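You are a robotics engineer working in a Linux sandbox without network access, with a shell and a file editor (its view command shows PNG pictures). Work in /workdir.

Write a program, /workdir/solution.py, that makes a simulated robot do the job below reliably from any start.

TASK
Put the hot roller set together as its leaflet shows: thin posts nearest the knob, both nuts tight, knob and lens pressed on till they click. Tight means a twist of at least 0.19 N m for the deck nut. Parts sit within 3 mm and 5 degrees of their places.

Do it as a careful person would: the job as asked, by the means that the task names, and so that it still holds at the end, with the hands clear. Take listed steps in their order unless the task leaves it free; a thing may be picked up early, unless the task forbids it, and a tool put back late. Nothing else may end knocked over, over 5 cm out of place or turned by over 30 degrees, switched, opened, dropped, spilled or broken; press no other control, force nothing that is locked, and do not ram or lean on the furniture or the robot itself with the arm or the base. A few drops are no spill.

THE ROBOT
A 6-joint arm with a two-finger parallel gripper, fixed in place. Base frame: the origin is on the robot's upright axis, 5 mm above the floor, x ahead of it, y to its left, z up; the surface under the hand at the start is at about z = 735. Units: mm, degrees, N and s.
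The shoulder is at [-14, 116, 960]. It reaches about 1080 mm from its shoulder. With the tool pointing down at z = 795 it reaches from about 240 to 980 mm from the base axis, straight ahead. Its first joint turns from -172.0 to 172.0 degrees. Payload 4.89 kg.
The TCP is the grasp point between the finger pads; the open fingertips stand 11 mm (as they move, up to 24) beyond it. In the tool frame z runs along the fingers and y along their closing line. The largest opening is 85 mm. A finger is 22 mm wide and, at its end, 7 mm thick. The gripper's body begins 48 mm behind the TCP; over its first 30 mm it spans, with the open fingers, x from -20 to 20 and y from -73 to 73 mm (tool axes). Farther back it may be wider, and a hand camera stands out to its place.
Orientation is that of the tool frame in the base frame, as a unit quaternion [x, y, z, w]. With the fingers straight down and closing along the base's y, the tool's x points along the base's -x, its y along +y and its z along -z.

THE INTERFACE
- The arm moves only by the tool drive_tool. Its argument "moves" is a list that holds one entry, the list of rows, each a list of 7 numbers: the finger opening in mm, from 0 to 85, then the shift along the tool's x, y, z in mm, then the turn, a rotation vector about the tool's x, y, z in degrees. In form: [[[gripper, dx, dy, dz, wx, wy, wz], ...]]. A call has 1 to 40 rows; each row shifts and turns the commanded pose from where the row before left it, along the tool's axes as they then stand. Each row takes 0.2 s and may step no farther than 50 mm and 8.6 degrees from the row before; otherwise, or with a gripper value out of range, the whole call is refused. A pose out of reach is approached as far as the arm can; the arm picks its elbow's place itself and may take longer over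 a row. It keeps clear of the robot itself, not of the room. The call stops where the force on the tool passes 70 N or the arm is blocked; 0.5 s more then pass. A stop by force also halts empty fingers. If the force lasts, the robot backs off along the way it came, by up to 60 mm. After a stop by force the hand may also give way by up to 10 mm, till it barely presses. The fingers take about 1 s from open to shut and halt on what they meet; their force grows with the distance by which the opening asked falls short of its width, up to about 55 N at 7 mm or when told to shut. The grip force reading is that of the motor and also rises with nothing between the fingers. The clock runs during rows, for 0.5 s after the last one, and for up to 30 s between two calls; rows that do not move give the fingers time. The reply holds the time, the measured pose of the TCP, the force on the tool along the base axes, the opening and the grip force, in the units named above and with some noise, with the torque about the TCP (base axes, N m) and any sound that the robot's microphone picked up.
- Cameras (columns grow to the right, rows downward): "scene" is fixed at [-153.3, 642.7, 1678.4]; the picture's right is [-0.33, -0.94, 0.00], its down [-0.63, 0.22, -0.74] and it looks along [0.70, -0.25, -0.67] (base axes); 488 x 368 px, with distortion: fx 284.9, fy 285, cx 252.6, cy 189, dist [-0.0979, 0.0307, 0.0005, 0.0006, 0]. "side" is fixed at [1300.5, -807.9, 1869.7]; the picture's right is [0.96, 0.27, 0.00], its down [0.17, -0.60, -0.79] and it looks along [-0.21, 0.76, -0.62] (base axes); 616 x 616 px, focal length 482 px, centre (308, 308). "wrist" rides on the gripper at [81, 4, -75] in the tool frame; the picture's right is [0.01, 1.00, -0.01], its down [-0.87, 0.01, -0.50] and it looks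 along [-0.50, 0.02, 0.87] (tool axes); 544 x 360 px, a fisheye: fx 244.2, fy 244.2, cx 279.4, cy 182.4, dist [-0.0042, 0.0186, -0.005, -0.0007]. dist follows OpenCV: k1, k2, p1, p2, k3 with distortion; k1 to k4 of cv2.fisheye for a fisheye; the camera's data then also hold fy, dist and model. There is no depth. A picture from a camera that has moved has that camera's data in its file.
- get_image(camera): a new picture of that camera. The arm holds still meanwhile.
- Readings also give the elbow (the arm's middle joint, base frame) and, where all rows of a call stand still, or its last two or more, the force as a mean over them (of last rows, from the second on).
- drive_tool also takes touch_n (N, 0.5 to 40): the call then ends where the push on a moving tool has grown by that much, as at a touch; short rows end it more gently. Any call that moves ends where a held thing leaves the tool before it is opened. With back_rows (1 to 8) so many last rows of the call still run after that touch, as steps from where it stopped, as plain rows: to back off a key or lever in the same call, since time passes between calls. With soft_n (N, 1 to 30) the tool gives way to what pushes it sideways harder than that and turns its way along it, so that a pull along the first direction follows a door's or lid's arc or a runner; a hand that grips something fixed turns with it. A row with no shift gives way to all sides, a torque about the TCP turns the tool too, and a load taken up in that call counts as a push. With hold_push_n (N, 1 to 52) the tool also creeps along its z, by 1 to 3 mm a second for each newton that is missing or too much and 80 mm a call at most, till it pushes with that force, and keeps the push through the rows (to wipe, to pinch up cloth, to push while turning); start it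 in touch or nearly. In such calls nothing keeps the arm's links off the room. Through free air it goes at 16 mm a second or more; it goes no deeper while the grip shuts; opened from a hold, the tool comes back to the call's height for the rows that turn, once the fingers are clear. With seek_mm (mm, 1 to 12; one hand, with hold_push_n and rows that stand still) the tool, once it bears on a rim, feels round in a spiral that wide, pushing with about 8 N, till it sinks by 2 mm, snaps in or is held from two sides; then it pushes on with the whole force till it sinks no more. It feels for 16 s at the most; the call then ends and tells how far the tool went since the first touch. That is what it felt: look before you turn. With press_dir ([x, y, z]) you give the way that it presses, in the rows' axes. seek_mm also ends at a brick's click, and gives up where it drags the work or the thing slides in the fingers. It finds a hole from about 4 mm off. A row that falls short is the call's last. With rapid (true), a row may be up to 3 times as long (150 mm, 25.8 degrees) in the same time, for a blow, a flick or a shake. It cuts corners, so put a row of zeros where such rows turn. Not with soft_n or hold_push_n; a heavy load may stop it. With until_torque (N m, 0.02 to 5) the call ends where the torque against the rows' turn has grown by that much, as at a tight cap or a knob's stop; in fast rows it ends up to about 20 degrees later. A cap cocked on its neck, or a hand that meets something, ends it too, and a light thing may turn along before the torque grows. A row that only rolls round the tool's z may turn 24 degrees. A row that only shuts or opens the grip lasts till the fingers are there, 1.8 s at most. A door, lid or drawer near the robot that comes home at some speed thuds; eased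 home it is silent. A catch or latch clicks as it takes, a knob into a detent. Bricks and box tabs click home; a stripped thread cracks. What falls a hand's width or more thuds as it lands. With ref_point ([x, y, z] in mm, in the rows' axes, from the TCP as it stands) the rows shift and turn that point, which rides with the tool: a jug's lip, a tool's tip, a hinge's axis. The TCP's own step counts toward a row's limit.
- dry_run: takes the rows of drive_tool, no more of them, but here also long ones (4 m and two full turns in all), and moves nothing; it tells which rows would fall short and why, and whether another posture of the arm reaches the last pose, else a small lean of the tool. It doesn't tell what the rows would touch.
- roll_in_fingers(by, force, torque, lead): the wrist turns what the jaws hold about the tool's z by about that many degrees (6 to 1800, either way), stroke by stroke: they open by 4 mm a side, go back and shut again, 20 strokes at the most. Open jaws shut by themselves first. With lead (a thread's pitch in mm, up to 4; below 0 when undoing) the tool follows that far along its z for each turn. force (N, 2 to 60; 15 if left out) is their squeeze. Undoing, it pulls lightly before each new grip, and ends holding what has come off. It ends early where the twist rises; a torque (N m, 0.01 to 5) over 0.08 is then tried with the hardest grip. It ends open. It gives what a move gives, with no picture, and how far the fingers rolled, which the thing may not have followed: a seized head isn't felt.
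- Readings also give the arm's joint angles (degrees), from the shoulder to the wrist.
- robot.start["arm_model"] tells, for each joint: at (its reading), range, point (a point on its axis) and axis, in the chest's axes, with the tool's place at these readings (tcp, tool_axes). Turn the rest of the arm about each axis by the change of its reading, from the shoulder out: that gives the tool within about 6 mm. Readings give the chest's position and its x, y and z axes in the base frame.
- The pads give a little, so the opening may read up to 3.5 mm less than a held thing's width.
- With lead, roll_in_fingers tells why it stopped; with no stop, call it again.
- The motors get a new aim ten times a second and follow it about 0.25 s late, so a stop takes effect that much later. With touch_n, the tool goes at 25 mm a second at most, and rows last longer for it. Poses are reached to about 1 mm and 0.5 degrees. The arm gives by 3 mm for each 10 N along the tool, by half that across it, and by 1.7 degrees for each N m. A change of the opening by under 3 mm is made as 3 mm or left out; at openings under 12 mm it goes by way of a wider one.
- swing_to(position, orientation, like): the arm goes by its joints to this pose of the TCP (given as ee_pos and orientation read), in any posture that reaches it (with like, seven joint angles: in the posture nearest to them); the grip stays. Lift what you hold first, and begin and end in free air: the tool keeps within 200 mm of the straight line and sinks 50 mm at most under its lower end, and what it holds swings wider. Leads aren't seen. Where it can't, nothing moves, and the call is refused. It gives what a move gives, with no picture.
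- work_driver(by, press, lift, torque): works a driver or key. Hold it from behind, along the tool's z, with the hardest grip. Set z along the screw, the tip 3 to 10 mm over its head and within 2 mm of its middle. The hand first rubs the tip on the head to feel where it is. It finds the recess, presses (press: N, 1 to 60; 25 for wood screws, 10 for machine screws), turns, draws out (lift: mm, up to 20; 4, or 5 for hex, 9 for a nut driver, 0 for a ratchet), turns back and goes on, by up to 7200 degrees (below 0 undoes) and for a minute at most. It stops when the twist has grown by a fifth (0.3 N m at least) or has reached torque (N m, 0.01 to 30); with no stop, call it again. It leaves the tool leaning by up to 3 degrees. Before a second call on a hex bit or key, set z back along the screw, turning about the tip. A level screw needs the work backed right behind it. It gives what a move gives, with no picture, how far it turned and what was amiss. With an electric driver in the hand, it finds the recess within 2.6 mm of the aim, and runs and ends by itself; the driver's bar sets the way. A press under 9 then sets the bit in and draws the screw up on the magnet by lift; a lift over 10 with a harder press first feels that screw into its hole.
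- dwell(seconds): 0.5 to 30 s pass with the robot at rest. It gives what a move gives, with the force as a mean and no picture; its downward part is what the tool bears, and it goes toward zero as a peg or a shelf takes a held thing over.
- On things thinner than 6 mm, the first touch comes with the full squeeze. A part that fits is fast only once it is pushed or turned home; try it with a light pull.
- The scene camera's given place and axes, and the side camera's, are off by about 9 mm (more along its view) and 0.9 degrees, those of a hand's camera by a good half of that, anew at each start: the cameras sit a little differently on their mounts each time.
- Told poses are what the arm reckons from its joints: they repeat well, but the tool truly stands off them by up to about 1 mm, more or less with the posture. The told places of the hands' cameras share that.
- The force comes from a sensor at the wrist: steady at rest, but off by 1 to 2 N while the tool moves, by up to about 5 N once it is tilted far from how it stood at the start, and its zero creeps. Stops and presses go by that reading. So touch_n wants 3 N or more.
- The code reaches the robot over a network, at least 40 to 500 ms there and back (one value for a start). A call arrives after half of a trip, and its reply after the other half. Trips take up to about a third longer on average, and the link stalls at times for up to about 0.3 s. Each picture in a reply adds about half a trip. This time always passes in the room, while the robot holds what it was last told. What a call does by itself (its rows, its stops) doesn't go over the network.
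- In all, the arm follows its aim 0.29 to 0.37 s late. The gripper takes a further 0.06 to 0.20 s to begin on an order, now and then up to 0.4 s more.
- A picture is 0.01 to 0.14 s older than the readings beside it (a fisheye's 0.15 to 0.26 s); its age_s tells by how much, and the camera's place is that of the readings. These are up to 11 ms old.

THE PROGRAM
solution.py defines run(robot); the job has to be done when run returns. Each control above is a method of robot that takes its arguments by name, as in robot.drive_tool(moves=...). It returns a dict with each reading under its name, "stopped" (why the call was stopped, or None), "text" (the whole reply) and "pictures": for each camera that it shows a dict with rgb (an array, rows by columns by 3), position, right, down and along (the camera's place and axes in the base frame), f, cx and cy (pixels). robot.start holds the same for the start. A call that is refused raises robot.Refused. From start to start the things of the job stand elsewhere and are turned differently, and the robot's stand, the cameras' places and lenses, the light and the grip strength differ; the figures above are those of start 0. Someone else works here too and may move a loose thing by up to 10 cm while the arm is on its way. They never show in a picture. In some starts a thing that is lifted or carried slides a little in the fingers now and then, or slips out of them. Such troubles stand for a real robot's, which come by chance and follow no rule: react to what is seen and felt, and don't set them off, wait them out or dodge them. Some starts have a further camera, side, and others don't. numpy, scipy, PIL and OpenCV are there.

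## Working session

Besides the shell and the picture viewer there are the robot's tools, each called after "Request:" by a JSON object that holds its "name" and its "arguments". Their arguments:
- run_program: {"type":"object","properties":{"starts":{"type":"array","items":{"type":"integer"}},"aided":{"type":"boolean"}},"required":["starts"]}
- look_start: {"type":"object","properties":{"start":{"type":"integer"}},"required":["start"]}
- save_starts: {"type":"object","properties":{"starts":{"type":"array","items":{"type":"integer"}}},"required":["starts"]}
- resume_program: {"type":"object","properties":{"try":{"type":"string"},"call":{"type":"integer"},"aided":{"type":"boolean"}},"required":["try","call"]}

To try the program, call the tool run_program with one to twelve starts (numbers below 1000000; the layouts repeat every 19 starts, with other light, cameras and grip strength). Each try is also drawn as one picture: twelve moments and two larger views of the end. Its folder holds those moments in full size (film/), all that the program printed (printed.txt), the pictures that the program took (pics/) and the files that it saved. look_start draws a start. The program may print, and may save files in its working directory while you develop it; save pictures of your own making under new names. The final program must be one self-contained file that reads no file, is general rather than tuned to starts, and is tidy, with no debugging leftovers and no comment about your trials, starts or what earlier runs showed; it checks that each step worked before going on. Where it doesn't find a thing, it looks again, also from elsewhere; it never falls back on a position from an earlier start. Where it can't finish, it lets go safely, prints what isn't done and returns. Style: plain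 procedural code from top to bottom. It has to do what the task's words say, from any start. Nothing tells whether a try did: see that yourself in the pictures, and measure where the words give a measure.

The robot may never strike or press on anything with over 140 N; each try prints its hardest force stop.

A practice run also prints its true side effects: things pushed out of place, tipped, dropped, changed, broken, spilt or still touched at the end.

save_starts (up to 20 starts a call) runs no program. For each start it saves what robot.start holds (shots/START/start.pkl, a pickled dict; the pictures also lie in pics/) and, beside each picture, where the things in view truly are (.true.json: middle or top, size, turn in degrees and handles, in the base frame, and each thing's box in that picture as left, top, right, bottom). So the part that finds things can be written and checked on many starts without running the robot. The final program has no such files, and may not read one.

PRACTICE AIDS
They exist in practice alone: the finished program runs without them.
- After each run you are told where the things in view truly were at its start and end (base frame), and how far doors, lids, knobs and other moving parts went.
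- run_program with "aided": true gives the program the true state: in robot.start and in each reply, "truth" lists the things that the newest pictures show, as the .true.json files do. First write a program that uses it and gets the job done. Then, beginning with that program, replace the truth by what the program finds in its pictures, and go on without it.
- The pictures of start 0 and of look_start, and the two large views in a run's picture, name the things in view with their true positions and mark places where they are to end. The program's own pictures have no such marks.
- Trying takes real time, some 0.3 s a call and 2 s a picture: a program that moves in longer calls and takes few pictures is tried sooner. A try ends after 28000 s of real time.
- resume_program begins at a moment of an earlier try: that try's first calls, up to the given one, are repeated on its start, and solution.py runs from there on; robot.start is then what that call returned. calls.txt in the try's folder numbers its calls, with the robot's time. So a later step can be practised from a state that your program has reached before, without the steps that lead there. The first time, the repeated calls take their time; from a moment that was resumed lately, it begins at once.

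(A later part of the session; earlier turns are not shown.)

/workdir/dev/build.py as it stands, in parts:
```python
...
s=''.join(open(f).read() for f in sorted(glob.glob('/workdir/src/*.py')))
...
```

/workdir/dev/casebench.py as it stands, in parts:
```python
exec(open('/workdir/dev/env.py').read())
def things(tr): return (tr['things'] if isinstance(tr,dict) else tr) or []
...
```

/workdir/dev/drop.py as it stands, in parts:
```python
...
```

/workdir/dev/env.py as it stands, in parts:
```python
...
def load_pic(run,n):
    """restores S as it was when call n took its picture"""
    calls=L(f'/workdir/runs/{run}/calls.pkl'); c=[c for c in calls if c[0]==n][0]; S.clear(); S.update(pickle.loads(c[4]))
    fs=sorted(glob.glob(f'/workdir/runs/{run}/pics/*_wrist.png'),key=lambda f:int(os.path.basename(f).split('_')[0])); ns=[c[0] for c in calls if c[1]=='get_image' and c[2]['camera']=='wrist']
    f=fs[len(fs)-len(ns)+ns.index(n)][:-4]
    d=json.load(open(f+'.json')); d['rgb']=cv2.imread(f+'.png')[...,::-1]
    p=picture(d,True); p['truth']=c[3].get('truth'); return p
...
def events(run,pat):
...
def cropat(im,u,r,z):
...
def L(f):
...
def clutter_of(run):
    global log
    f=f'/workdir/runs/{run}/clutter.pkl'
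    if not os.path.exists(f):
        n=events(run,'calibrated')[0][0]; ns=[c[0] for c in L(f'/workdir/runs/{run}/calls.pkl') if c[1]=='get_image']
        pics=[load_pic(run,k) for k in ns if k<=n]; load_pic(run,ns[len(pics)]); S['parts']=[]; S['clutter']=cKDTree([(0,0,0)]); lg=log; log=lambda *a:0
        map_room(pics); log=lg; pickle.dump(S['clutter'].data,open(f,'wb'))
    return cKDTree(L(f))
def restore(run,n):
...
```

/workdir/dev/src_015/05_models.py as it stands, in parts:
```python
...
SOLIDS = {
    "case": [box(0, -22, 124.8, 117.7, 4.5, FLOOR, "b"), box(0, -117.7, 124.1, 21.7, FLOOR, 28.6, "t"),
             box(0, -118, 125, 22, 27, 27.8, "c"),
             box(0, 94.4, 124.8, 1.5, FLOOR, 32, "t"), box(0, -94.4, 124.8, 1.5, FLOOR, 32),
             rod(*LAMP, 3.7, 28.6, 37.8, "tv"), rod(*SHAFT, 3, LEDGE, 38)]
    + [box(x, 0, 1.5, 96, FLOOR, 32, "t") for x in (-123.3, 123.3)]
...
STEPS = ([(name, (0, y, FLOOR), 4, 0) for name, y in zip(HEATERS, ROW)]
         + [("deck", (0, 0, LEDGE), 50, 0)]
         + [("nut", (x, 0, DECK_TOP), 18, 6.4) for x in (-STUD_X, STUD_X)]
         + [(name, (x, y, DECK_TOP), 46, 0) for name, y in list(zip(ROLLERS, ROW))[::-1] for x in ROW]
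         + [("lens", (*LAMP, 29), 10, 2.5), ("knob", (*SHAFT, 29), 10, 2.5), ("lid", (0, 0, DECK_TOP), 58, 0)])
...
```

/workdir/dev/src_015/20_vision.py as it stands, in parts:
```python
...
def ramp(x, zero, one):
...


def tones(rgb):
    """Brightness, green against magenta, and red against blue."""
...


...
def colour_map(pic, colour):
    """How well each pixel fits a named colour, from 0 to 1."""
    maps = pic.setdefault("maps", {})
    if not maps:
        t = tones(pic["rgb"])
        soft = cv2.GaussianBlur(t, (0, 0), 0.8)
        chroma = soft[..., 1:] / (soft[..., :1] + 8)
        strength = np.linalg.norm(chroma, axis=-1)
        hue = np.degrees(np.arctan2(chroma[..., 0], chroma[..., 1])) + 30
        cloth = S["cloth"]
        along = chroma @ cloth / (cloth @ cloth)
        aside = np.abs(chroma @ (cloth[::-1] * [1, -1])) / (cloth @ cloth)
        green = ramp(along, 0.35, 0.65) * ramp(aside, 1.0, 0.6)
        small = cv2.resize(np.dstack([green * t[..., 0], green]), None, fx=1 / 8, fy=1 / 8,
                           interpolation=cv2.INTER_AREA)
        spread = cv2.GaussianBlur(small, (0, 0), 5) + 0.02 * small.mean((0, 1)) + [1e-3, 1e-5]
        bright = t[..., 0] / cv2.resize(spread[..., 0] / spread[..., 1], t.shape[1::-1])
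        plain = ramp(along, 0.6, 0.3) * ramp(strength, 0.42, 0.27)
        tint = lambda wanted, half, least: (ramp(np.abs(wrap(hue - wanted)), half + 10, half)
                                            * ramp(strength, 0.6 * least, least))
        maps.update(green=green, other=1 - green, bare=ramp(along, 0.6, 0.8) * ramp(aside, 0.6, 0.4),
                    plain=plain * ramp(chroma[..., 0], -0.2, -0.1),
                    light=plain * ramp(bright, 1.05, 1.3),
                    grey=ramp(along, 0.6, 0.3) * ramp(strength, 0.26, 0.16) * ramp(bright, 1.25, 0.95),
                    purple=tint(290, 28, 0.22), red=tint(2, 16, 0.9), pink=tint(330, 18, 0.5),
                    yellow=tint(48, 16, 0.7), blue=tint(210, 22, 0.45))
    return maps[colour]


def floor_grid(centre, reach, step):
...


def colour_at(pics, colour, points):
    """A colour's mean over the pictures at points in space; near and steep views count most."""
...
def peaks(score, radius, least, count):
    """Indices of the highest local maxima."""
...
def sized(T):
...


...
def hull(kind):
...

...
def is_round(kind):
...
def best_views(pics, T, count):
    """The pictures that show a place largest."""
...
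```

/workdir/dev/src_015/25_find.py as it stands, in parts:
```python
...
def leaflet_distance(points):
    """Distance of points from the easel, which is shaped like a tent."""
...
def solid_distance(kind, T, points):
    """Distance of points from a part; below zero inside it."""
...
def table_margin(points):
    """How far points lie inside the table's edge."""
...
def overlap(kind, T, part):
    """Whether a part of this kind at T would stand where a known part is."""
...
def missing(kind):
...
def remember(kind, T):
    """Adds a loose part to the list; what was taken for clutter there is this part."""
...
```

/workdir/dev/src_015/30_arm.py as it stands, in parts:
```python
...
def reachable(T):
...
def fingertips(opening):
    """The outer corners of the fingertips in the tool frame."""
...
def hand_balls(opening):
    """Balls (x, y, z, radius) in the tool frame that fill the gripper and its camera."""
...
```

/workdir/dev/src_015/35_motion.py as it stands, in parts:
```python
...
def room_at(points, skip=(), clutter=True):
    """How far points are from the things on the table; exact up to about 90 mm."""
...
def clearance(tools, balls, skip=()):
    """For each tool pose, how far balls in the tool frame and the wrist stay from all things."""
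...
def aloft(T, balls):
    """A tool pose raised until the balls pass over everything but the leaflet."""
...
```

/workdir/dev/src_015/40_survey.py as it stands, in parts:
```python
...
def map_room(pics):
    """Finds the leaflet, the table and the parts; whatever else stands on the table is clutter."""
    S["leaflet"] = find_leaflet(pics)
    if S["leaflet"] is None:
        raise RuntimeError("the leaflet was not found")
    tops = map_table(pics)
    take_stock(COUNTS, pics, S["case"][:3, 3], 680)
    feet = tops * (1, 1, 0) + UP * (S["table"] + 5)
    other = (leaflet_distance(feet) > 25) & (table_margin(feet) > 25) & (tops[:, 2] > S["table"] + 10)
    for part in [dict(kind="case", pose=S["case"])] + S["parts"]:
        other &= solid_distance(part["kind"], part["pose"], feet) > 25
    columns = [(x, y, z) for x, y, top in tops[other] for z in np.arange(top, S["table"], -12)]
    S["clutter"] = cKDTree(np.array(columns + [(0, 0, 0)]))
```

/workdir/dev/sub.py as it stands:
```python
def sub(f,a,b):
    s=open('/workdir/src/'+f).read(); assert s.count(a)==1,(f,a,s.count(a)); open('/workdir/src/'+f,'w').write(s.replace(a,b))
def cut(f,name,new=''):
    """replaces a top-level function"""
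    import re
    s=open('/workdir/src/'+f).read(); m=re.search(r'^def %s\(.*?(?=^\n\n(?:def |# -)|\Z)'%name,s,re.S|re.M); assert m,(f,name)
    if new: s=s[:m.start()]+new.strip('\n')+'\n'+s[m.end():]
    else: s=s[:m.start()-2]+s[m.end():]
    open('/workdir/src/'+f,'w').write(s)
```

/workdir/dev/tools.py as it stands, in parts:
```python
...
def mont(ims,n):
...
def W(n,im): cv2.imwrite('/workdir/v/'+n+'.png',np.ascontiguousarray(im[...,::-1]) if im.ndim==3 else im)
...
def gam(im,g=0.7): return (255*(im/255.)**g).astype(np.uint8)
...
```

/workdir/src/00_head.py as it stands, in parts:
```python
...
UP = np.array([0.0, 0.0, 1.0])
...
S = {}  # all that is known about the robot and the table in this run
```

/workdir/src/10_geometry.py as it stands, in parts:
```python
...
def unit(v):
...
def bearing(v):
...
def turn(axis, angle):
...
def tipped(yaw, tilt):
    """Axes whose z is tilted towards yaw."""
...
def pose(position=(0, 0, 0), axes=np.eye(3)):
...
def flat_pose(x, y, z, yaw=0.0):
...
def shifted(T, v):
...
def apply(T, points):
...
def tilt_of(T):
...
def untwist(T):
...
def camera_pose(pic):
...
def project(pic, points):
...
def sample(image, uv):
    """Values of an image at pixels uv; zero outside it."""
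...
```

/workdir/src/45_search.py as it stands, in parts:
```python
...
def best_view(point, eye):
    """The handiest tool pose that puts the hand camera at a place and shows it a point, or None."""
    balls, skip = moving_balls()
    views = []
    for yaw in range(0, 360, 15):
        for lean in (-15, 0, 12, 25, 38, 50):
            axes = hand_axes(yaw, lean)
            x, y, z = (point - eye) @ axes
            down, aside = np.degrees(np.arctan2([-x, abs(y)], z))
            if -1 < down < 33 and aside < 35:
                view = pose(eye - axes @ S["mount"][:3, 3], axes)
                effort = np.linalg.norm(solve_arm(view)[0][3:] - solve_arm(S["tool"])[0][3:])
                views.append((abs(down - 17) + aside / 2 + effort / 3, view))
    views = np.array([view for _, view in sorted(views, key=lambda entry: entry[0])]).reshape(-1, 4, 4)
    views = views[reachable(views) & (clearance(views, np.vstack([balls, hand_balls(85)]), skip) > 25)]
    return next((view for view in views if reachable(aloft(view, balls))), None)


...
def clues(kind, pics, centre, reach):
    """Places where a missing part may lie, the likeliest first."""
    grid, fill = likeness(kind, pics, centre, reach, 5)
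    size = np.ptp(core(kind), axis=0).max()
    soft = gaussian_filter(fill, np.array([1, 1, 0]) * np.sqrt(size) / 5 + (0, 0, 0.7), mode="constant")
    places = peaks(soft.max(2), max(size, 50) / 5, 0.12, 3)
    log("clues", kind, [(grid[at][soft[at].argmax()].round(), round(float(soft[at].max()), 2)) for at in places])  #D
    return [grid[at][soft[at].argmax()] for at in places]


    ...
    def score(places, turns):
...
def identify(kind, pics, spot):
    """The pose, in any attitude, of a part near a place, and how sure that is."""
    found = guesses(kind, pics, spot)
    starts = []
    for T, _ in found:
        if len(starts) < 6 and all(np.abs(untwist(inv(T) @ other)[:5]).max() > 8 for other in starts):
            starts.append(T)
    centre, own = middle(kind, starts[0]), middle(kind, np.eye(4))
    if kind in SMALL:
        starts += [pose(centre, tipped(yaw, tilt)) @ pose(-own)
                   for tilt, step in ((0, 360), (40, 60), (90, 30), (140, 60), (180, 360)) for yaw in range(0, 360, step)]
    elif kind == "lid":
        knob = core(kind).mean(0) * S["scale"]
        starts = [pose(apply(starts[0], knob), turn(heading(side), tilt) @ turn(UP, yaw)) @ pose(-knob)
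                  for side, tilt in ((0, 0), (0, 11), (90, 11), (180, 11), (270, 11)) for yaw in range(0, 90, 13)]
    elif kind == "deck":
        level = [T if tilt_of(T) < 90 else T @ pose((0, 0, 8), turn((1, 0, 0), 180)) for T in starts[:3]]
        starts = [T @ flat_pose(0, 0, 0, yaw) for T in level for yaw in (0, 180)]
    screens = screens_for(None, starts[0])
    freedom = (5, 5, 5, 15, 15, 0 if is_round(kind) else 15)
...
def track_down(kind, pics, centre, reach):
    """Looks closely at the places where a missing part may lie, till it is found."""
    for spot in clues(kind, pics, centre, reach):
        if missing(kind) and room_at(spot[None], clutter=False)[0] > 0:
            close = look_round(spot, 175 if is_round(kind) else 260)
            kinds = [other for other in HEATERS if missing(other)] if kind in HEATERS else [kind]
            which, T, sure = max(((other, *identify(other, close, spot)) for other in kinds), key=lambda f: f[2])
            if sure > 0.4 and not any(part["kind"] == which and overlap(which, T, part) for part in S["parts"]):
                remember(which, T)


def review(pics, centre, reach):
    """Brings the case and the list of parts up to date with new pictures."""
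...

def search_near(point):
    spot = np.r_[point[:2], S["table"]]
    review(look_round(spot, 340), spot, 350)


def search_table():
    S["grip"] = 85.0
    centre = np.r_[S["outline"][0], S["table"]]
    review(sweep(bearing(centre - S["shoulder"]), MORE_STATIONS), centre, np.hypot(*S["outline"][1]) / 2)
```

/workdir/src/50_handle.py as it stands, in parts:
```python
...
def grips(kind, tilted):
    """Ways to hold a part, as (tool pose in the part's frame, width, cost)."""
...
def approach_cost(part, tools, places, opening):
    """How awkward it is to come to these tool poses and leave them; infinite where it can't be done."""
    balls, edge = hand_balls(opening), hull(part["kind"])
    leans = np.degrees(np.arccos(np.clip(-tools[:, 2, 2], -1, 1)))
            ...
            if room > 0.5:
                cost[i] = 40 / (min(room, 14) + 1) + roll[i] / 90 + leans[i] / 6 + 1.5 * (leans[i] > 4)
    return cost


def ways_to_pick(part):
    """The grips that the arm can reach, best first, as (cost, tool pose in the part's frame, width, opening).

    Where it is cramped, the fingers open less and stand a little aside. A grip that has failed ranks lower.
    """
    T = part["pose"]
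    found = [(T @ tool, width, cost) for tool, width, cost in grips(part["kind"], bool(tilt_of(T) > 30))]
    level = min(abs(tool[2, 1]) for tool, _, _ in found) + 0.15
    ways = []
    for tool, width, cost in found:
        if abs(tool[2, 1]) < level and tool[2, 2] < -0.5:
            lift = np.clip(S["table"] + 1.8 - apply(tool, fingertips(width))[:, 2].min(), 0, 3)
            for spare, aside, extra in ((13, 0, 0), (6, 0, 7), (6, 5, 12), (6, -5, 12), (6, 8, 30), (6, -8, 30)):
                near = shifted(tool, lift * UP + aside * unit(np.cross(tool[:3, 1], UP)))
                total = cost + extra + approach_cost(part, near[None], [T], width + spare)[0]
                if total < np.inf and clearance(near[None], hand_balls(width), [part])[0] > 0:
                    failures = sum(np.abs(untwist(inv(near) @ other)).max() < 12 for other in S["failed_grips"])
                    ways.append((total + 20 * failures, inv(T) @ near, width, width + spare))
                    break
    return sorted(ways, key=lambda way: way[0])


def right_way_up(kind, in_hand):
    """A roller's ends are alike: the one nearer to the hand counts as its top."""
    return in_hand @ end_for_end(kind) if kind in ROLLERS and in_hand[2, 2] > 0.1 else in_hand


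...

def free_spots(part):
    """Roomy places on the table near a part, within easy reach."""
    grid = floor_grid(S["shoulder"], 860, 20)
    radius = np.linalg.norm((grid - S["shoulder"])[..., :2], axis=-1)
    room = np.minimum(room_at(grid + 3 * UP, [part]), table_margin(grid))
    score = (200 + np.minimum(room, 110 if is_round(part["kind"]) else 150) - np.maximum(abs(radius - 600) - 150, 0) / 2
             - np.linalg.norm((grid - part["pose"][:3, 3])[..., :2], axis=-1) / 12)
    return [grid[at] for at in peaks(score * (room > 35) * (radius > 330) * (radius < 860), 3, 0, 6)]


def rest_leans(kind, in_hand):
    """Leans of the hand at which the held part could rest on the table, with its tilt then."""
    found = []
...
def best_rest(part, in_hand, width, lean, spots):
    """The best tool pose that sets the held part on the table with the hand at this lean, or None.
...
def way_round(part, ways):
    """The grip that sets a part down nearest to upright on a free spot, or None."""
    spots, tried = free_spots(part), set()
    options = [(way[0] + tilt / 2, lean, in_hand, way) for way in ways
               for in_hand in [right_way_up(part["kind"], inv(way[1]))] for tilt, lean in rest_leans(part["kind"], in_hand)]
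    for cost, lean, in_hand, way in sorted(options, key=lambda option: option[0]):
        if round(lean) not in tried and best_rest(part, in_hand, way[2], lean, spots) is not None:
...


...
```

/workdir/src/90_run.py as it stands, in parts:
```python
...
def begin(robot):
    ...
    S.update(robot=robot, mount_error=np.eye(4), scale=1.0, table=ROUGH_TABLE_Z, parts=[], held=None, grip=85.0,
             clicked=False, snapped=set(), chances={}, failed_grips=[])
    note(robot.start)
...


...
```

View /workdir/v/a.png

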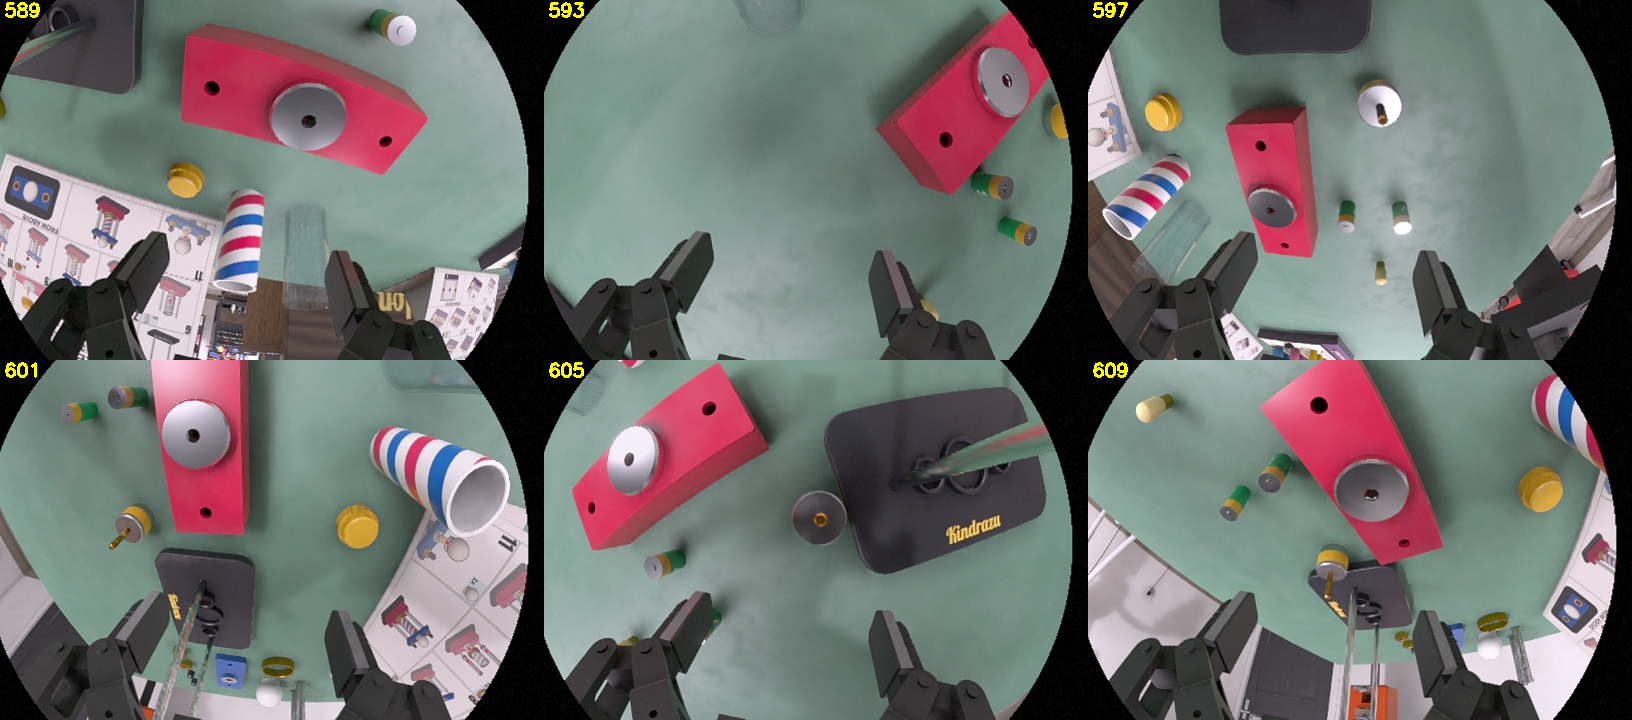

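```bash
cd /workdir && cat > /tmp/maps.py <<'E'
exec(open('/workdir/dev/env.py').read())
from multiprocessing import Pool
def one(s):
    run=f'015_start{s}' if s<50 else f'016_start{s}'
    n=events(run,'calibrated')[0][0]; ns=[c[0] for c in L(f'/workdir/runs/{run}/calls.pkl') if c[1]=='get_image']
    pics=[load_pic(run,k) for k in ns if k<=n]; restore(run,ns[len(pics)])
    centre,size,yaw=S['outline']
    if size[0]<size[1]: yaw+=90
    F=flat_pose(*centre,S['table'],yaw)
    x,y=np.meshgrid(np.arange(-800,800,4.),np.arange(400,-400,-4.)); g=apply(F,np.stack([x,y,0*x+8],-1))
    tot=0;wt=0
    for p in pics:
        ray=camera_pose(p)[:3,3]-g; uv=project(p,g); w=(sample(p['free'],uv)*(ray[...,2]/(ray*ray).sum(-1)*300)**8)[...,None]
        tot=tot+w*sample(p['rgb'].astype(np.float32),uv); wt=wt+w
    im=(tot/(wt+1e-20)).astype(np.uint8).copy()
    c=apply(inv(F),S['clutter'].data)
    for q in c[np.argsort(c[:,2])]: cv2.circle(im,(int((q[0]+800)/4),int((400-q[1])/4)),0,(255,255,0) if q[2]<60 else (255,0,0),-1)
    cv2.putText(im,str(s),(4,16),0,0.5,(255,255,0),1)
    return im
with Pool(4) as P: W('a',mont(P.map(one,range(38,57)),4))
E
timeout 560 python3 /tmp/maps.py
```

```text
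(no output)
```

View /workdir/v/a.png

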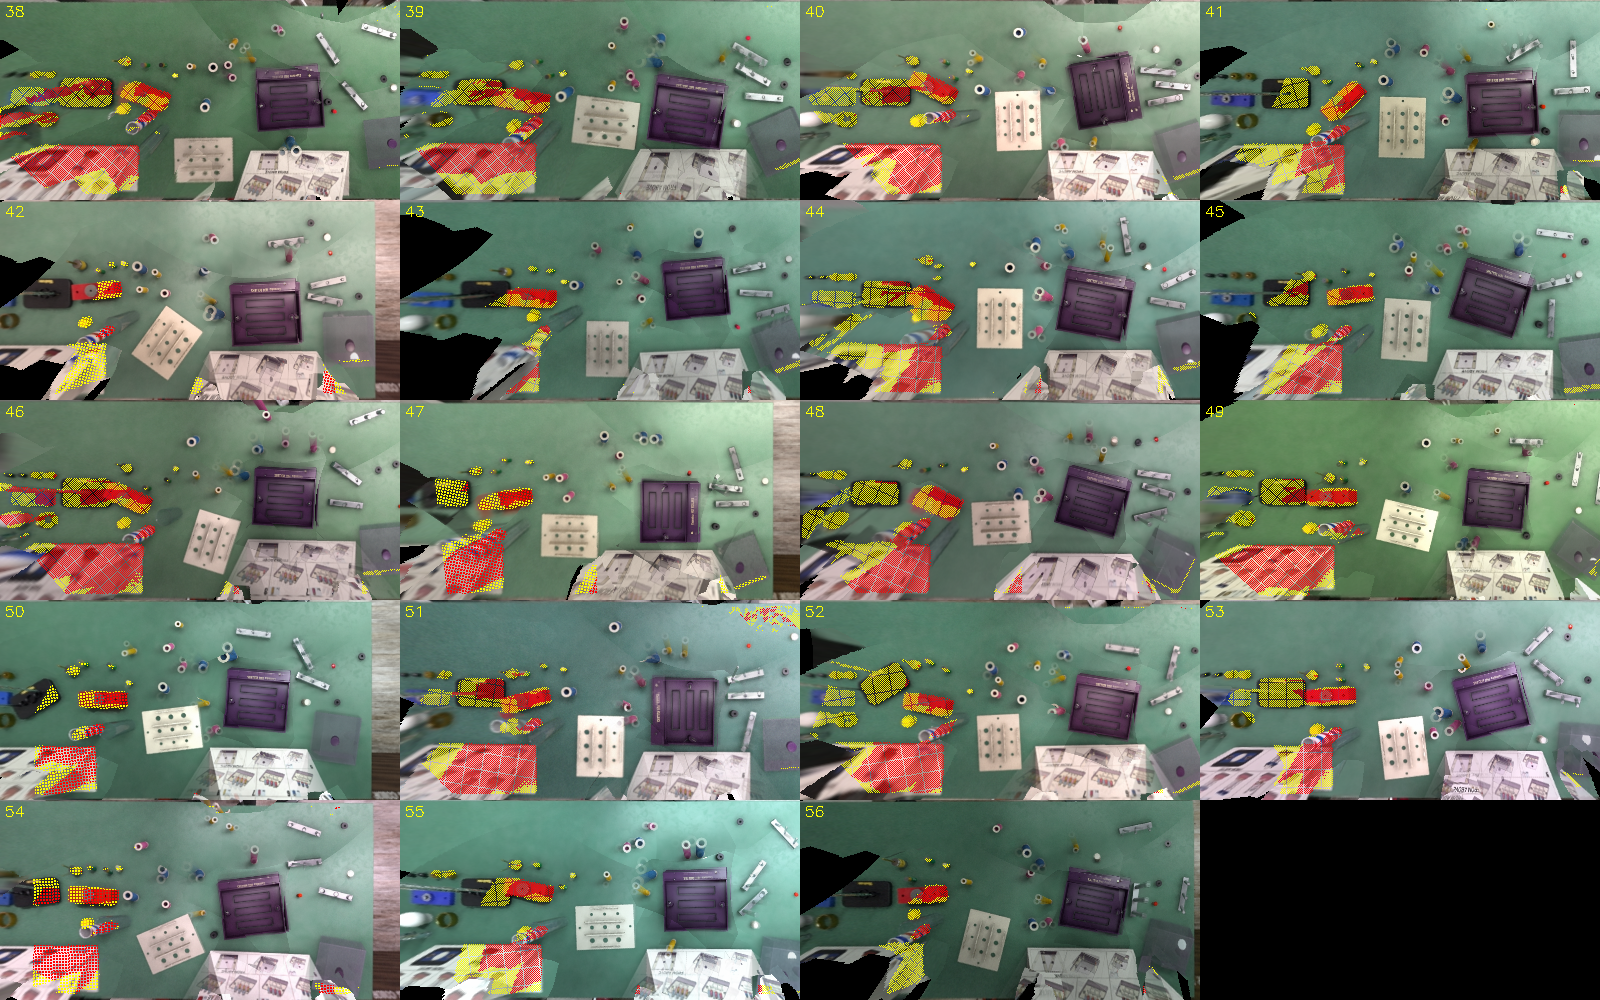

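```bash
cd /workdir && python3 - <<'E'
exec(open('/workdir/dev/env.py').read())
ims=[]
for run in ('015_start44','015_start39','016_start54'):
    row=[[],[]]
    for n in (3,13):
        load_pic(run,25); keep={k:S[k] for k in ('balance','cloth')}
        ns=[c[0] for c in L(f'runs/{run}/calls.pkl') if c[1]=='get_image'][:6]
    P=[load_pic(run,n) for n in ns]; load_pic(run,25)
    d=[q for q in S['parts'] if q['kind']=='deck'][0]['pose']
    for p in best_views(P,d,2):
        t=cv2.GaussianBlur(tones(p['rgb']),(0,0),1.2); ch=t[...,1:]/(t[...,:1]+8); al=ch@S['cloth']/(S['cloth']@S['cloth'])
        u=project(p,d[:3,3]); 
        ims+= [cropat(gam(p['rgb']),u-(90,0),110,1),cropat(cv2.applyColorMap(np.uint8(np.clip((al-.5)/.7,0,1)*255),cv2.COLORMAP_JET)[...,::-1].copy(),u-(90,0),110,1)]
W('a',mont(ims,4))
E
```

```text
(no output)
```

View /workdir/v/a.png

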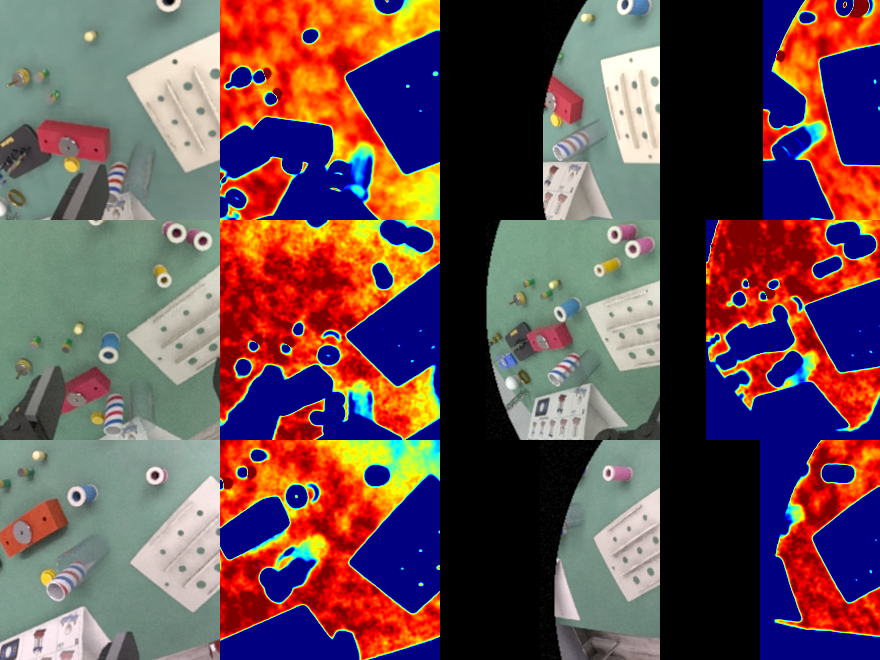

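```bash
cd /workdir && python3 - <<'E'
import sys; sys.path.insert(0,'dev')
from sub import sub,cut
sub('40_survey.py','''    S["clutter"] = cKDTree(np.array(columns + [(0, 0, 0)]))''','''    S["clutter"] = cKDTree(np.array(columns + [(0, 0, 0)]))
    S["doubtful_ground"] = cKDTree(np.vstack([doubtful_ground(pics), (0, 0)]))


def doubtful_ground(pics):
    """Places on the table, away from the job's things, where something thin or clear may stand unseen."""
    grid = floor_grid(S["case"][:3, 3], 1000, 10)
    covered = (colour_at(pics, "green", grid) < 0.5) & (table_margin(grid) > 0) & (leaflet_distance(grid) > 25)
    for part in [dict(kind="case", pose=S["case"])] + S["parts"]:
        covered &= solid_distance(part["kind"], part["pose"], grid) > 160
    return grid[cv2.morphologyEx(covered.astype(np.uint8), cv2.MORPH_OPEN, np.ones((5, 5))) > 0][:, :2]''')
sub('45_search.py','''    return next((view for view in views if reachable(aloft(view, balls))), None)
''','''    for view in views:
        points = apply(view, balls[:, :3])
        beside = S["doubtful_ground"].query(points[:, :2])[0]
        if reachable(aloft(view, balls)) and (np.maximum(beside, points[:, 2] - S["table"] - 250) > balls[:, 3]).all():
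            return view
    return None
''')
sub('45_search.py','''    places = peaks(soft.max(2), max(size, 50) / 5, 0.12, 3)
''','''    score = soft.max(2)
    for spot in S["dead_ends"].get(kind, ()):
        score[np.linalg.norm(grid[:, :, 0, :2] - spot[:2], axis=-1) < 40] *= 0.65
    places = peaks(score, max(size, 50) / 5, 0.12, 3)
''')
sub('45_search.py','''                remember(which, T)
''','''                remember(which, T)
            else:
                S["dead_ends"].setdefault(kind, []).append(spot)
''')
sub('45_search.py','''def search_near(point):
''','''def search_near(point):
    """Looks at what has changed round the place of a mishap."""
    S["dead_ends"] = {}
''')
sub('45_search.py','''def search_table():
''','''def search_table():
    """Looks over the whole table for missing parts."""
''')
sub('90_run.py','failed_grips=[])','failed_grips=[], dead_ends={})')
sub('50_handle.py','''    room = np.minimum(room_at(grid + 3 * UP, [part]), table_margin(grid))
''','''    room = np.min([room_at(grid + 3 * UP, [part]), table_margin(grid), S["clutter"].query(grid)[0] - 90], 0)
''')
sub('50_handle.py','''"""Roomy places on the table near a part, within easy reach."""''','''"""Roomy places on the table near a part, within easy reach and well away from other people's things."""''')
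sub('50_handle.py','''                cost[i] = 40 / (min(room, 14) + 1) + roll[i] / 90 + leans[i] / 6 + 1.5 * (leans[i] > 4)
''','''                crowding = max(0.0, 150 - S["clutter"].query((tools[i] @ S["mount"])[:3, 3])[0]) / 50
                cost[i] = 40 / (min(room, 14) + 1) + crowding + roll[i] / 90 + leans[i] / 6 + 1.5 * (leans[i] > 4)
''')
E
cat >> dev/env.py <<'E'
_restore=restore
def restore(run,n):
    f=f'/workdir/runs/{run}/doubt.pkl'
    if not os.path.exists(f):
        k=events(run,'calibrated')[0][0]; ns=[c[0] for c in L(f'/workdir/runs/{run}/calls.pkl') if c[1]=='get_image']
        pics=[load_pic(run,i) for i in ns if i<=k]; load_pic(run,ns[len(pics)]); pickle.dump(np.vstack([doubtful_ground(pics),(0,0)]),open(f,'wb'))
    p=_restore(run,n); S['doubtful_ground']=cKDTree(L(f)); S.setdefault('failed_grips',[]); S.setdefault('dead_ends',{}); return p
E
sed -i "s|    c=apply(inv(F),S\['clutter'\].data)|    c=apply(inv(F),np.c_[S['doubtful_ground'].data,0*S['doubtful_ground'].data[:,0]])|" /tmp/maps.py; timeout 560 python3 /tmp/maps.py
```

```text
(no output)
```

View /workdir/v/a.png

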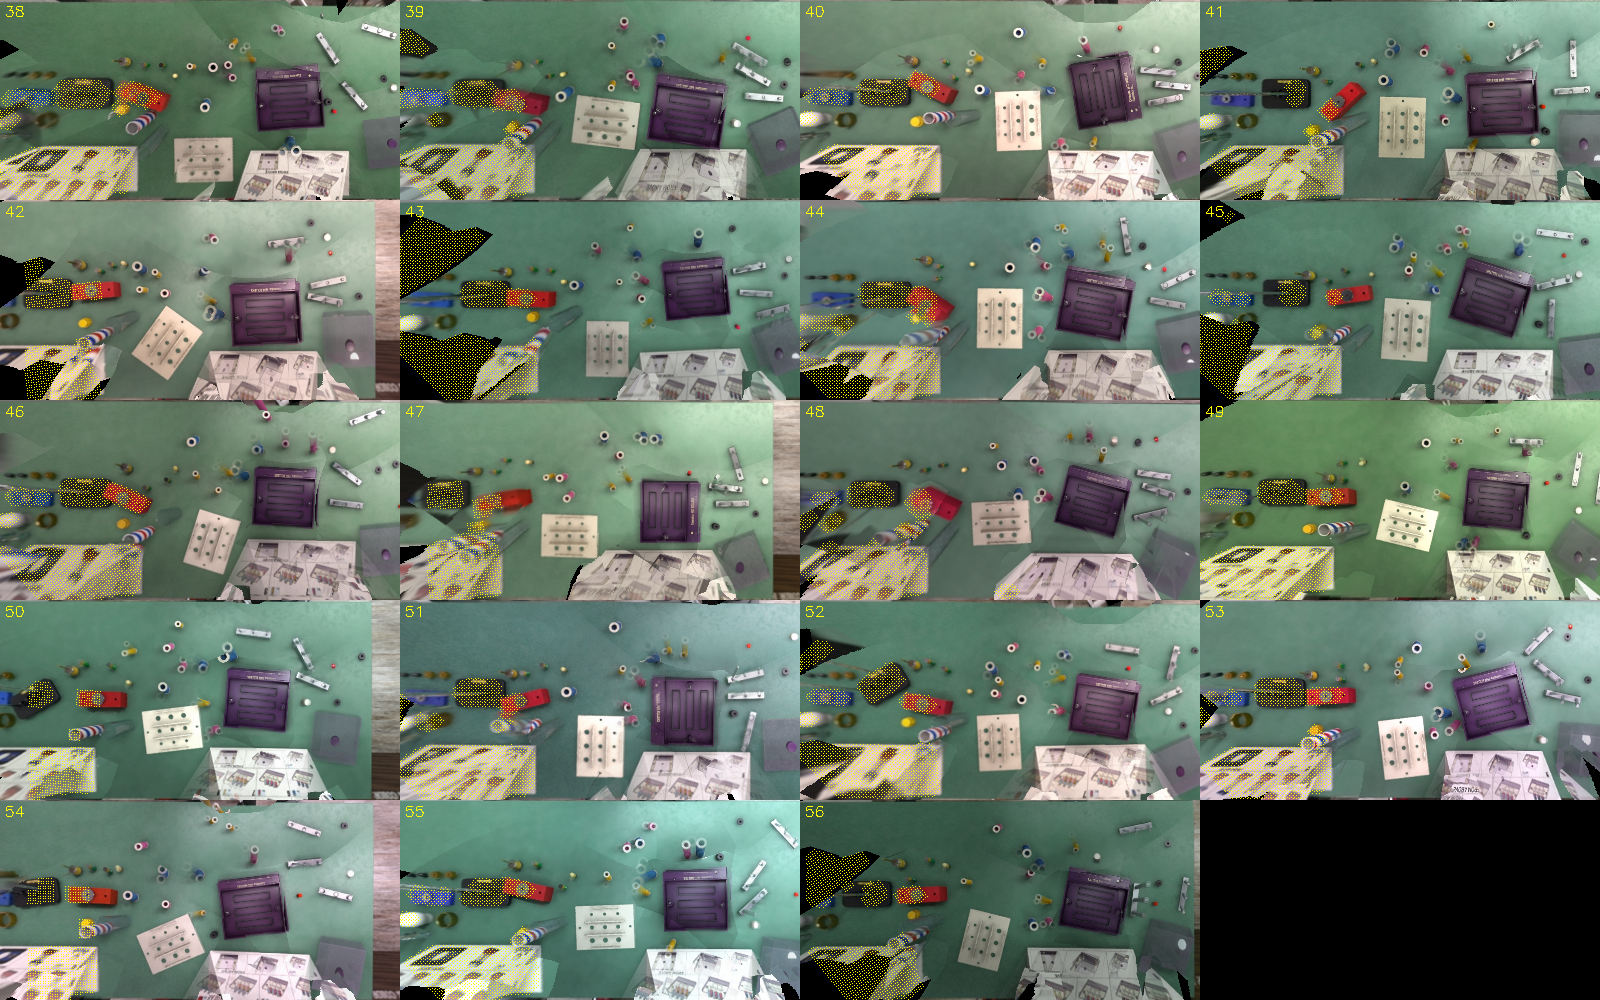

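```bash
cd /workdir && python3 - <<'E'
import sys; sys.path.insert(0,'dev')
from sub import sub,cut
cut('50_handle.py','ways_to_pick','''
def ways_to_pick(part):
    """The grips that the arm can reach, best first, as (cost, tool pose in the part's frame, width, opening).

    Where it is cramped, the fingers open less and stand a little aside. Grips that
    have failed before, or that may pinch something else as well, come last.
    """
    T = part["pose"]
    found = [(T @ tool, width, cost) for tool, width, cost in grips(part["kind"], bool(tilt_of(T) > 30))]
    level = min(abs(tool[2, 1]) for tool, _, _ in found) + 0.15
    ways = []
    for tool, width, cost in found:
        if abs(tool[2, 1]) >= level or tool[2, 2] >= -0.5:
            continue
        lift = np.clip(S["table"] + 1.8 - apply(tool, fingertips(width))[:, 2].min(), 0, 3)
        for spare, aside, extra in ((13, 0, 0), (6, 0, 7), (6, 5, 12), (6, -5, 12), (6, 8, 30), (6, -8, 30)):
            near = shifted(tool, lift * UP + aside * unit(np.cross(tool[:3, 1], UP)))
            total = cost + extra + approach_cost(part, near[None], [T], width + spare)[0]
            if total < np.inf:
                pinches = clearance(near[None], hand_balls(width), [part])[0] < 0
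                failures = sum(np.abs(untwist(inv(near) @ other)).max() < 12 for other in S["failed_grips"])
                ways.append((total + 60 * pinches + 20 * failures, inv(T) @ near, width, width + spare))
                if not pinches:
                    break
    return sorted(ways, key=lambda way: way[0])
''')
E
grep -n '.\{121,\}' src/*.py | grep -v '#D$' | cut -c1-220
```

```text
src/05_models.py:74:    "case outline": [("other", True, 30, "box", (120, 114), (0, 0)), ("purple", True, 26, "box", (127, 120), (119, 112)),
src/25_find.py:177:        if missing(kind) and sure > (0.33 if kind == "lid" else 0.44) and not any(overlap(kind, T, p) for p in S["parts"]):
src/45_search.py:132:        cv2.fillConvexPoly(mask, cv2.convexHull(np.round(project(pic, points)).astype(np.int32)), int(points is shapes[0]))
src/45_search.py:208:                   for tilt, step in ((0, 360), (40, 60), (90, 30), (140, 60), (180, 360)) for yaw in range(0, 360, step)]
src/50_handle.py:172:               for in_hand in [right_way_up(part["kind"], inv(way[1]))] for tilt, lean in rest_leans(part["kind"], in_hand)]
src/90_run.py:4:    return [step for step in STEPS if not any(part["seat"] == step[1] and part["kind"] == step[0] for part in S["parts"])]
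```

```bash
cd /workdir && python3 - <<'E'
import sys; sys.path.insert(0,'dev')
from sub import sub,cut
sub('05_models.py','''    "case outline": [("other", True, 30, "box", (120, 114), (0, 0)), ("purple", True, 26, "box", (127, 120), (119, 112)),
''','''    "case outline": [("other", True, 30, "box", (120, 114), (0, 0)),
                     ("purple", True, 26, "box", (127, 120), (119, 112)),
''')
sub('25_find.py','''        if missing(kind) and sure > (0.33 if kind == "lid" else 0.44) and not any(overlap(kind, T, p) for p in S["parts"]):
''','''        convincing = sure > (0.33 if kind == "lid" else 0.44)
        if missing(kind) and convincing and not any(overlap(kind, T, part) for part in S["parts"]):
''')
sub('45_search.py','''        cv2.fillConvexPoly(mask, cv2.convexHull(np.round(project(pic, points)).astype(np.int32)), int(points is shapes[0]))
''','''        pixels = np.round(project(pic, points)).astype(np.int32)
        cv2.fillConvexPoly(mask, cv2.convexHull(pixels), int(points is shapes[0]))
''')
sub('45_search.py','''        starts += [pose(centre, tipped(yaw, tilt)) @ pose(-own)
                   for tilt, step in ((0, 360), (40, 60), (90, 30), (140, 60), (180, 360)) for yaw in range(0, 360, step)]
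''','''        for tilt, step in ((0, 360), (40, 60), (90, 30), (140, 60), (180, 360)):
            starts += [pose(centre, tipped(yaw, tilt)) @ pose(-own) for yaw in range(0, 360, step)]
''')
sub('50_handle.py','''    spots, tried = free_spots(part), set()
    options = [(way[0] + tilt / 2, lean, in_hand, way) for way in ways
               for in_hand in [right_way_up(part["kind"], inv(way[1]))] for tilt, lean in rest_leans(part["kind"], in_hand)]
''','''    spots, options, tried = free_spots(part), [], set()
    for way in ways:
        in_hand = right_way_up(part["kind"], inv(way[1]))
        options += [(way[0] + tilt / 2, lean, in_hand, way) for tilt, lean in rest_leans(part["kind"], in_hand)]
''')
sub('90_run.py','''    return [step for step in STEPS if not any(part["seat"] == step[1] and part["kind"] == step[0] for part in S["parts"])]
''','''    done = [(part["kind"], part["seat"]) for part in S["parts"]]
    return [step for step in STEPS if step[:2] not in done]
''')
E
python3 - <<'E'
exec(open('/workdir/dev/env.py').read())
p=restore('016_start50',369)
q=[q for q in S['parts'] if q['kind']=='nut' and q['seat'] is None][0]
t=time.time(); ways=ways_to_pick(q); print(len(ways)); way_round(q,ways); print(time.time()-t)
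for run in ('015_start38','015_start39','015_start47','015_start48'):
    n=events(run,'way round')[0][0]; k=max(c[0] for c in L(f'/workdir/runs/{run}/calls.pkl') if c[1]=='get_image' and c[0]<=n)
    restore(run,k); q=[q for q in S['parts'] if q['kind']=='deck'][0]
    t=time.time(); ways=ways_to_pick(q); way_round(q,ways); print(run,len(ways),round(time.time()-t,1),[s[:2].round() for s in free_spots(q)][:3])
restore('016_start53',587); t=time.time()
for pt in ((267,-762,754),(185,-849,754),(540,-190,760)):
    pt=np.array(pt,float); back=bearing(S['shoulder']-pt)
    print([next((f for f in (0,45,110) if best_view(pt,pt+turn(UP,back+side)@turn((0,1,0),sl)@UP*(175+f)) is not None),None) for side,sl in ((90,33),(0,30),(-90,33),(180,30),(50,48),(-50,48))],round(time.time()-t,1))
E
python3 dev/build.py dev/drop.py
```

```text
7
way round nut 126.628 pick lean 19.898 put lean -20.0 (np.float64(25.914987855234727), np.float64(38.91498785523473))
1.5328569412231445
015_start38 2 2.4 [array([400., 360.]), array([820., 120.]), array([ 680., -200.])]
015_start39 66 4.8 [array([460., 200.]), array([ 780., -100.]), array([520., 220.])]
way round deck 13.36 pick lean 45.0 put lean -45.0 (np.float64(52.47975911905177), np.float64(65.47975911905178))
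015_start47 18 1.8 [array([520., -40.]), array([600.,   0.]), array([540.,  20.])]
015_start48 31 4.1 [array([660., 100.]), array([620., 160.]), array([420., 600.])]
[None, 0, 0, None, 110, 0] 0.4
[None, 110, 110, None, 110, 110] 1.1
[0, 0, 0, 0, 0, 0] 1.3
2029 lines
```

```bash
cd /workdir && python3 - <<'E'
import sys; sys.path.insert(0,'dev')
from sub import sub,cut
cut('50_handle.py','free_spots','''
def free_spots(part):
    """Roomy places on the table near a part, within easy reach, and rather not next to other people's things."""
    grid = floor_grid(S["shoulder"], 860, 20)
    radius = np.linalg.norm((grid - S["shoulder"])[..., :2], axis=-1)
    room = np.minimum(room_at(grid + 3 * UP, [part]), table_margin(grid))
    least = max(35, SOLIDS[part["kind"]][0][4] * S["scale"] + 18)
    score = (300 + np.minimum(room, 110 if is_round(part["kind"]) else 150) - np.maximum(abs(radius - 600) - 150, 0) / 2
             - np.linalg.norm((grid - part["pose"][:3, 3])[..., :2], axis=-1) / 12
             + np.minimum(S["clutter"].query(grid)[0] - least - 140, 0) / 3)
    return [grid[at] for at in peaks(score * (room > least) * (radius > 330) * (radius < 860), 3, 0, 10)]
''')
E
cat > /tmp/spots.py <<'E'
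exec(open('/workdir/dev/env.py').read())
ims=[]
for run in ('015_start38','015_start39','015_start47','015_start48'):
    n=events(run,'calibrated')[0][0]; ns=[c[0] for c in L(f'/workdir/runs/{run}/calls.pkl') if c[1]=='get_image']
    pics=[load_pic(run,k) for k in ns if k<=n]
    n=events(run,'way round')[0][0]; k=max(i for i in ns if i<=n)
    restore(run,k); q=[q for q in S['parts'] if q['kind']=='deck'][0]
    t=time.time(); ways=ways_to_pick(q); w=way_round(q,ways); print(run,len(ways),round(time.time()-t,1),events(run,'way round')[0][1][:90])
    centre,size,yaw=S['outline']
    if size[0]<size[1]: yaw+=90
    F=flat_pose(*centre,S['table'],yaw)
    x,y=np.meshgrid(np.arange(-800,800,2.5),np.arange(400,-400,-2.5)); g=apply(F,np.stack([x,y,0*x+8],-1))
    tot=0;wt=0
    for p in pics:
        ray=camera_pose(p)[:3,3]-g; uv=project(p,g); ww=(sample(p['free'],uv)*(ray[...,2]/(ray*ray).sum(-1)*300)**8)[...,None]
        tot=tot+ww*sample(p['rgb'].astype(np.float32),uv); wt=wt+ww
    im=(tot/(wt+1e-20)).astype(np.uint8).copy()
    px=lambda P:(lambda q:(int((q[0]+800)/2.5),int((400-q[1])/2.5)))(apply(inv(F),P))
    sp=free_spots(q)
    for i,s in enumerate(sp): cv2.putText(im,str(i),px(s),0,0.4,(255,255,0),1)
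    if w:
        h=inv(w[1]); tool=best_rest(q,h,w[2],rest_leans('deck',h)[0][1],sp)
        for P in apply(sized(tool@h),hull('deck')): cv2.circle(im,px(P),1,(255,0,0),-1)
    ims.append(im)
W('a',mont(ims,2))
E
python3 /tmp/spots.py
```

```text
way round deck 24.232 pick lean 35.0 put lean -35.0 (np.float64(3.896512408876828), np.float64(16.896512408876827))
015_start38 2 2.2 [74 171s] way round deck 24.232 pick lean 35.0 put lean -35.0 (np.float64(3.89651240887682
way round deck 7.477 pick lean 16.0 put lean 16.0 (np.float64(59.26807289457224), np.float64(72.26807289457224))
015_start39 66 1.8 [74 168s] way round deck 7.477 pick lean 16.0 put lean 16.0 (np.float64(59.26807289457224)
way round deck 13.36 pick lean 45.0 put lean -45.0 (np.float64(52.47975911905177), np.float64(65.47975911905178))
015_start47 18 2.0 [76 160s] way round deck 13.36 pick lean 45.0 put lean -45.0 (np.float64(52.47975911905177
way round deck 10.786 pick lean 35.0 put lean 35.0 (np.float64(53.58259108154327), np.float64(66.58259108154327))
015_start48 31 1.7 [74 173s] way round deck 10.786 pick lean 35.0 put lean 35.0 (np.float64(53.58259108154327
```

View /workdir/v/a.png

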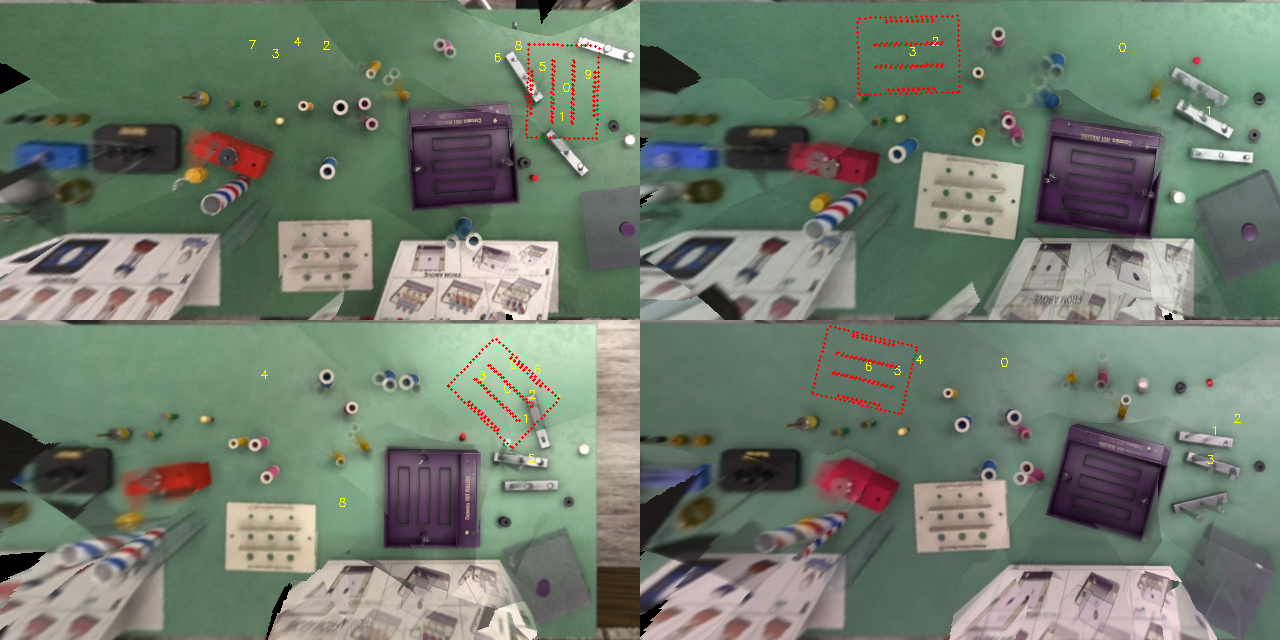

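```bash
cd /workdir && python3 - <<'E'
import sys; sys.path.insert(0,'dev')
from sub import sub,cut
sub('20_vision.py','''        maps.update(green=green, other=1 - green, bare=ramp(along, 0.6, 0.8) * ramp(aside, 0.6, 0.4),
''','''        maps.update(green=green, other=1 - green,
                    bare=ramp(along, 0.6, 0.8) * ramp(along, 1.8, 1.45) * ramp(aside, 0.6, 0.4),
''')
E
rm runs/01[56]_start*/clutter.pkl
cat > /tmp/maps.py <<'E'
exec(open('/workdir/dev/env.py').read())
from multiprocessing import Pool
def one(s):
    run=f'015_start{s}' if s<50 else f'016_start{s}'
    n=events(run,'calibrated')[0][0]; ns=[c[0] for c in L(f'/workdir/runs/{run}/calls.pkl') if c[1]=='get_image']
    pics=[load_pic(run,k) for k in ns if k<=n]; restore(run,ns[len(pics)])
    centre,size,yaw=S['outline']
    if size[0]<size[1]: yaw+=90
    F=flat_pose(*centre,S['table'],yaw)
    x,y=np.meshgrid(np.arange(-550,800,3.5),np.arange(400,-200,-3.5)); g=apply(F,np.stack([x,y,0*x+8],-1))
    tot=0;wt=0
    for p in pics:
        ray=camera_pose(p)[:3,3]-g; uv=project(p,g); w=(sample(p['free'],uv)*(ray[...,2]/(ray*ray).sum(-1)*300)**8)[...,None]
        tot=tot+w*sample(p['rgb'].astype(np.float32),uv); wt=wt+w
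    im=(tot/(wt+1e-20)).astype(np.uint8).copy()
    c=apply(inv(F),S['clutter'].data)
    for q in c[np.argsort(c[:,2])]: cv2.circle(im,(int((q[0]+550)/3.5),int((400-q[1])/3.5)),1,(255,0,255),-1)
    cv2.putText(im,str(s),(4,16),0,0.5,(255,255,0),1)
    return im
with Pool(4) as P: W('a',mont(P.map(one,range(38,57)),4))
E
timeout 570 python3 /tmp/maps.py
```

```text
(no output)
```

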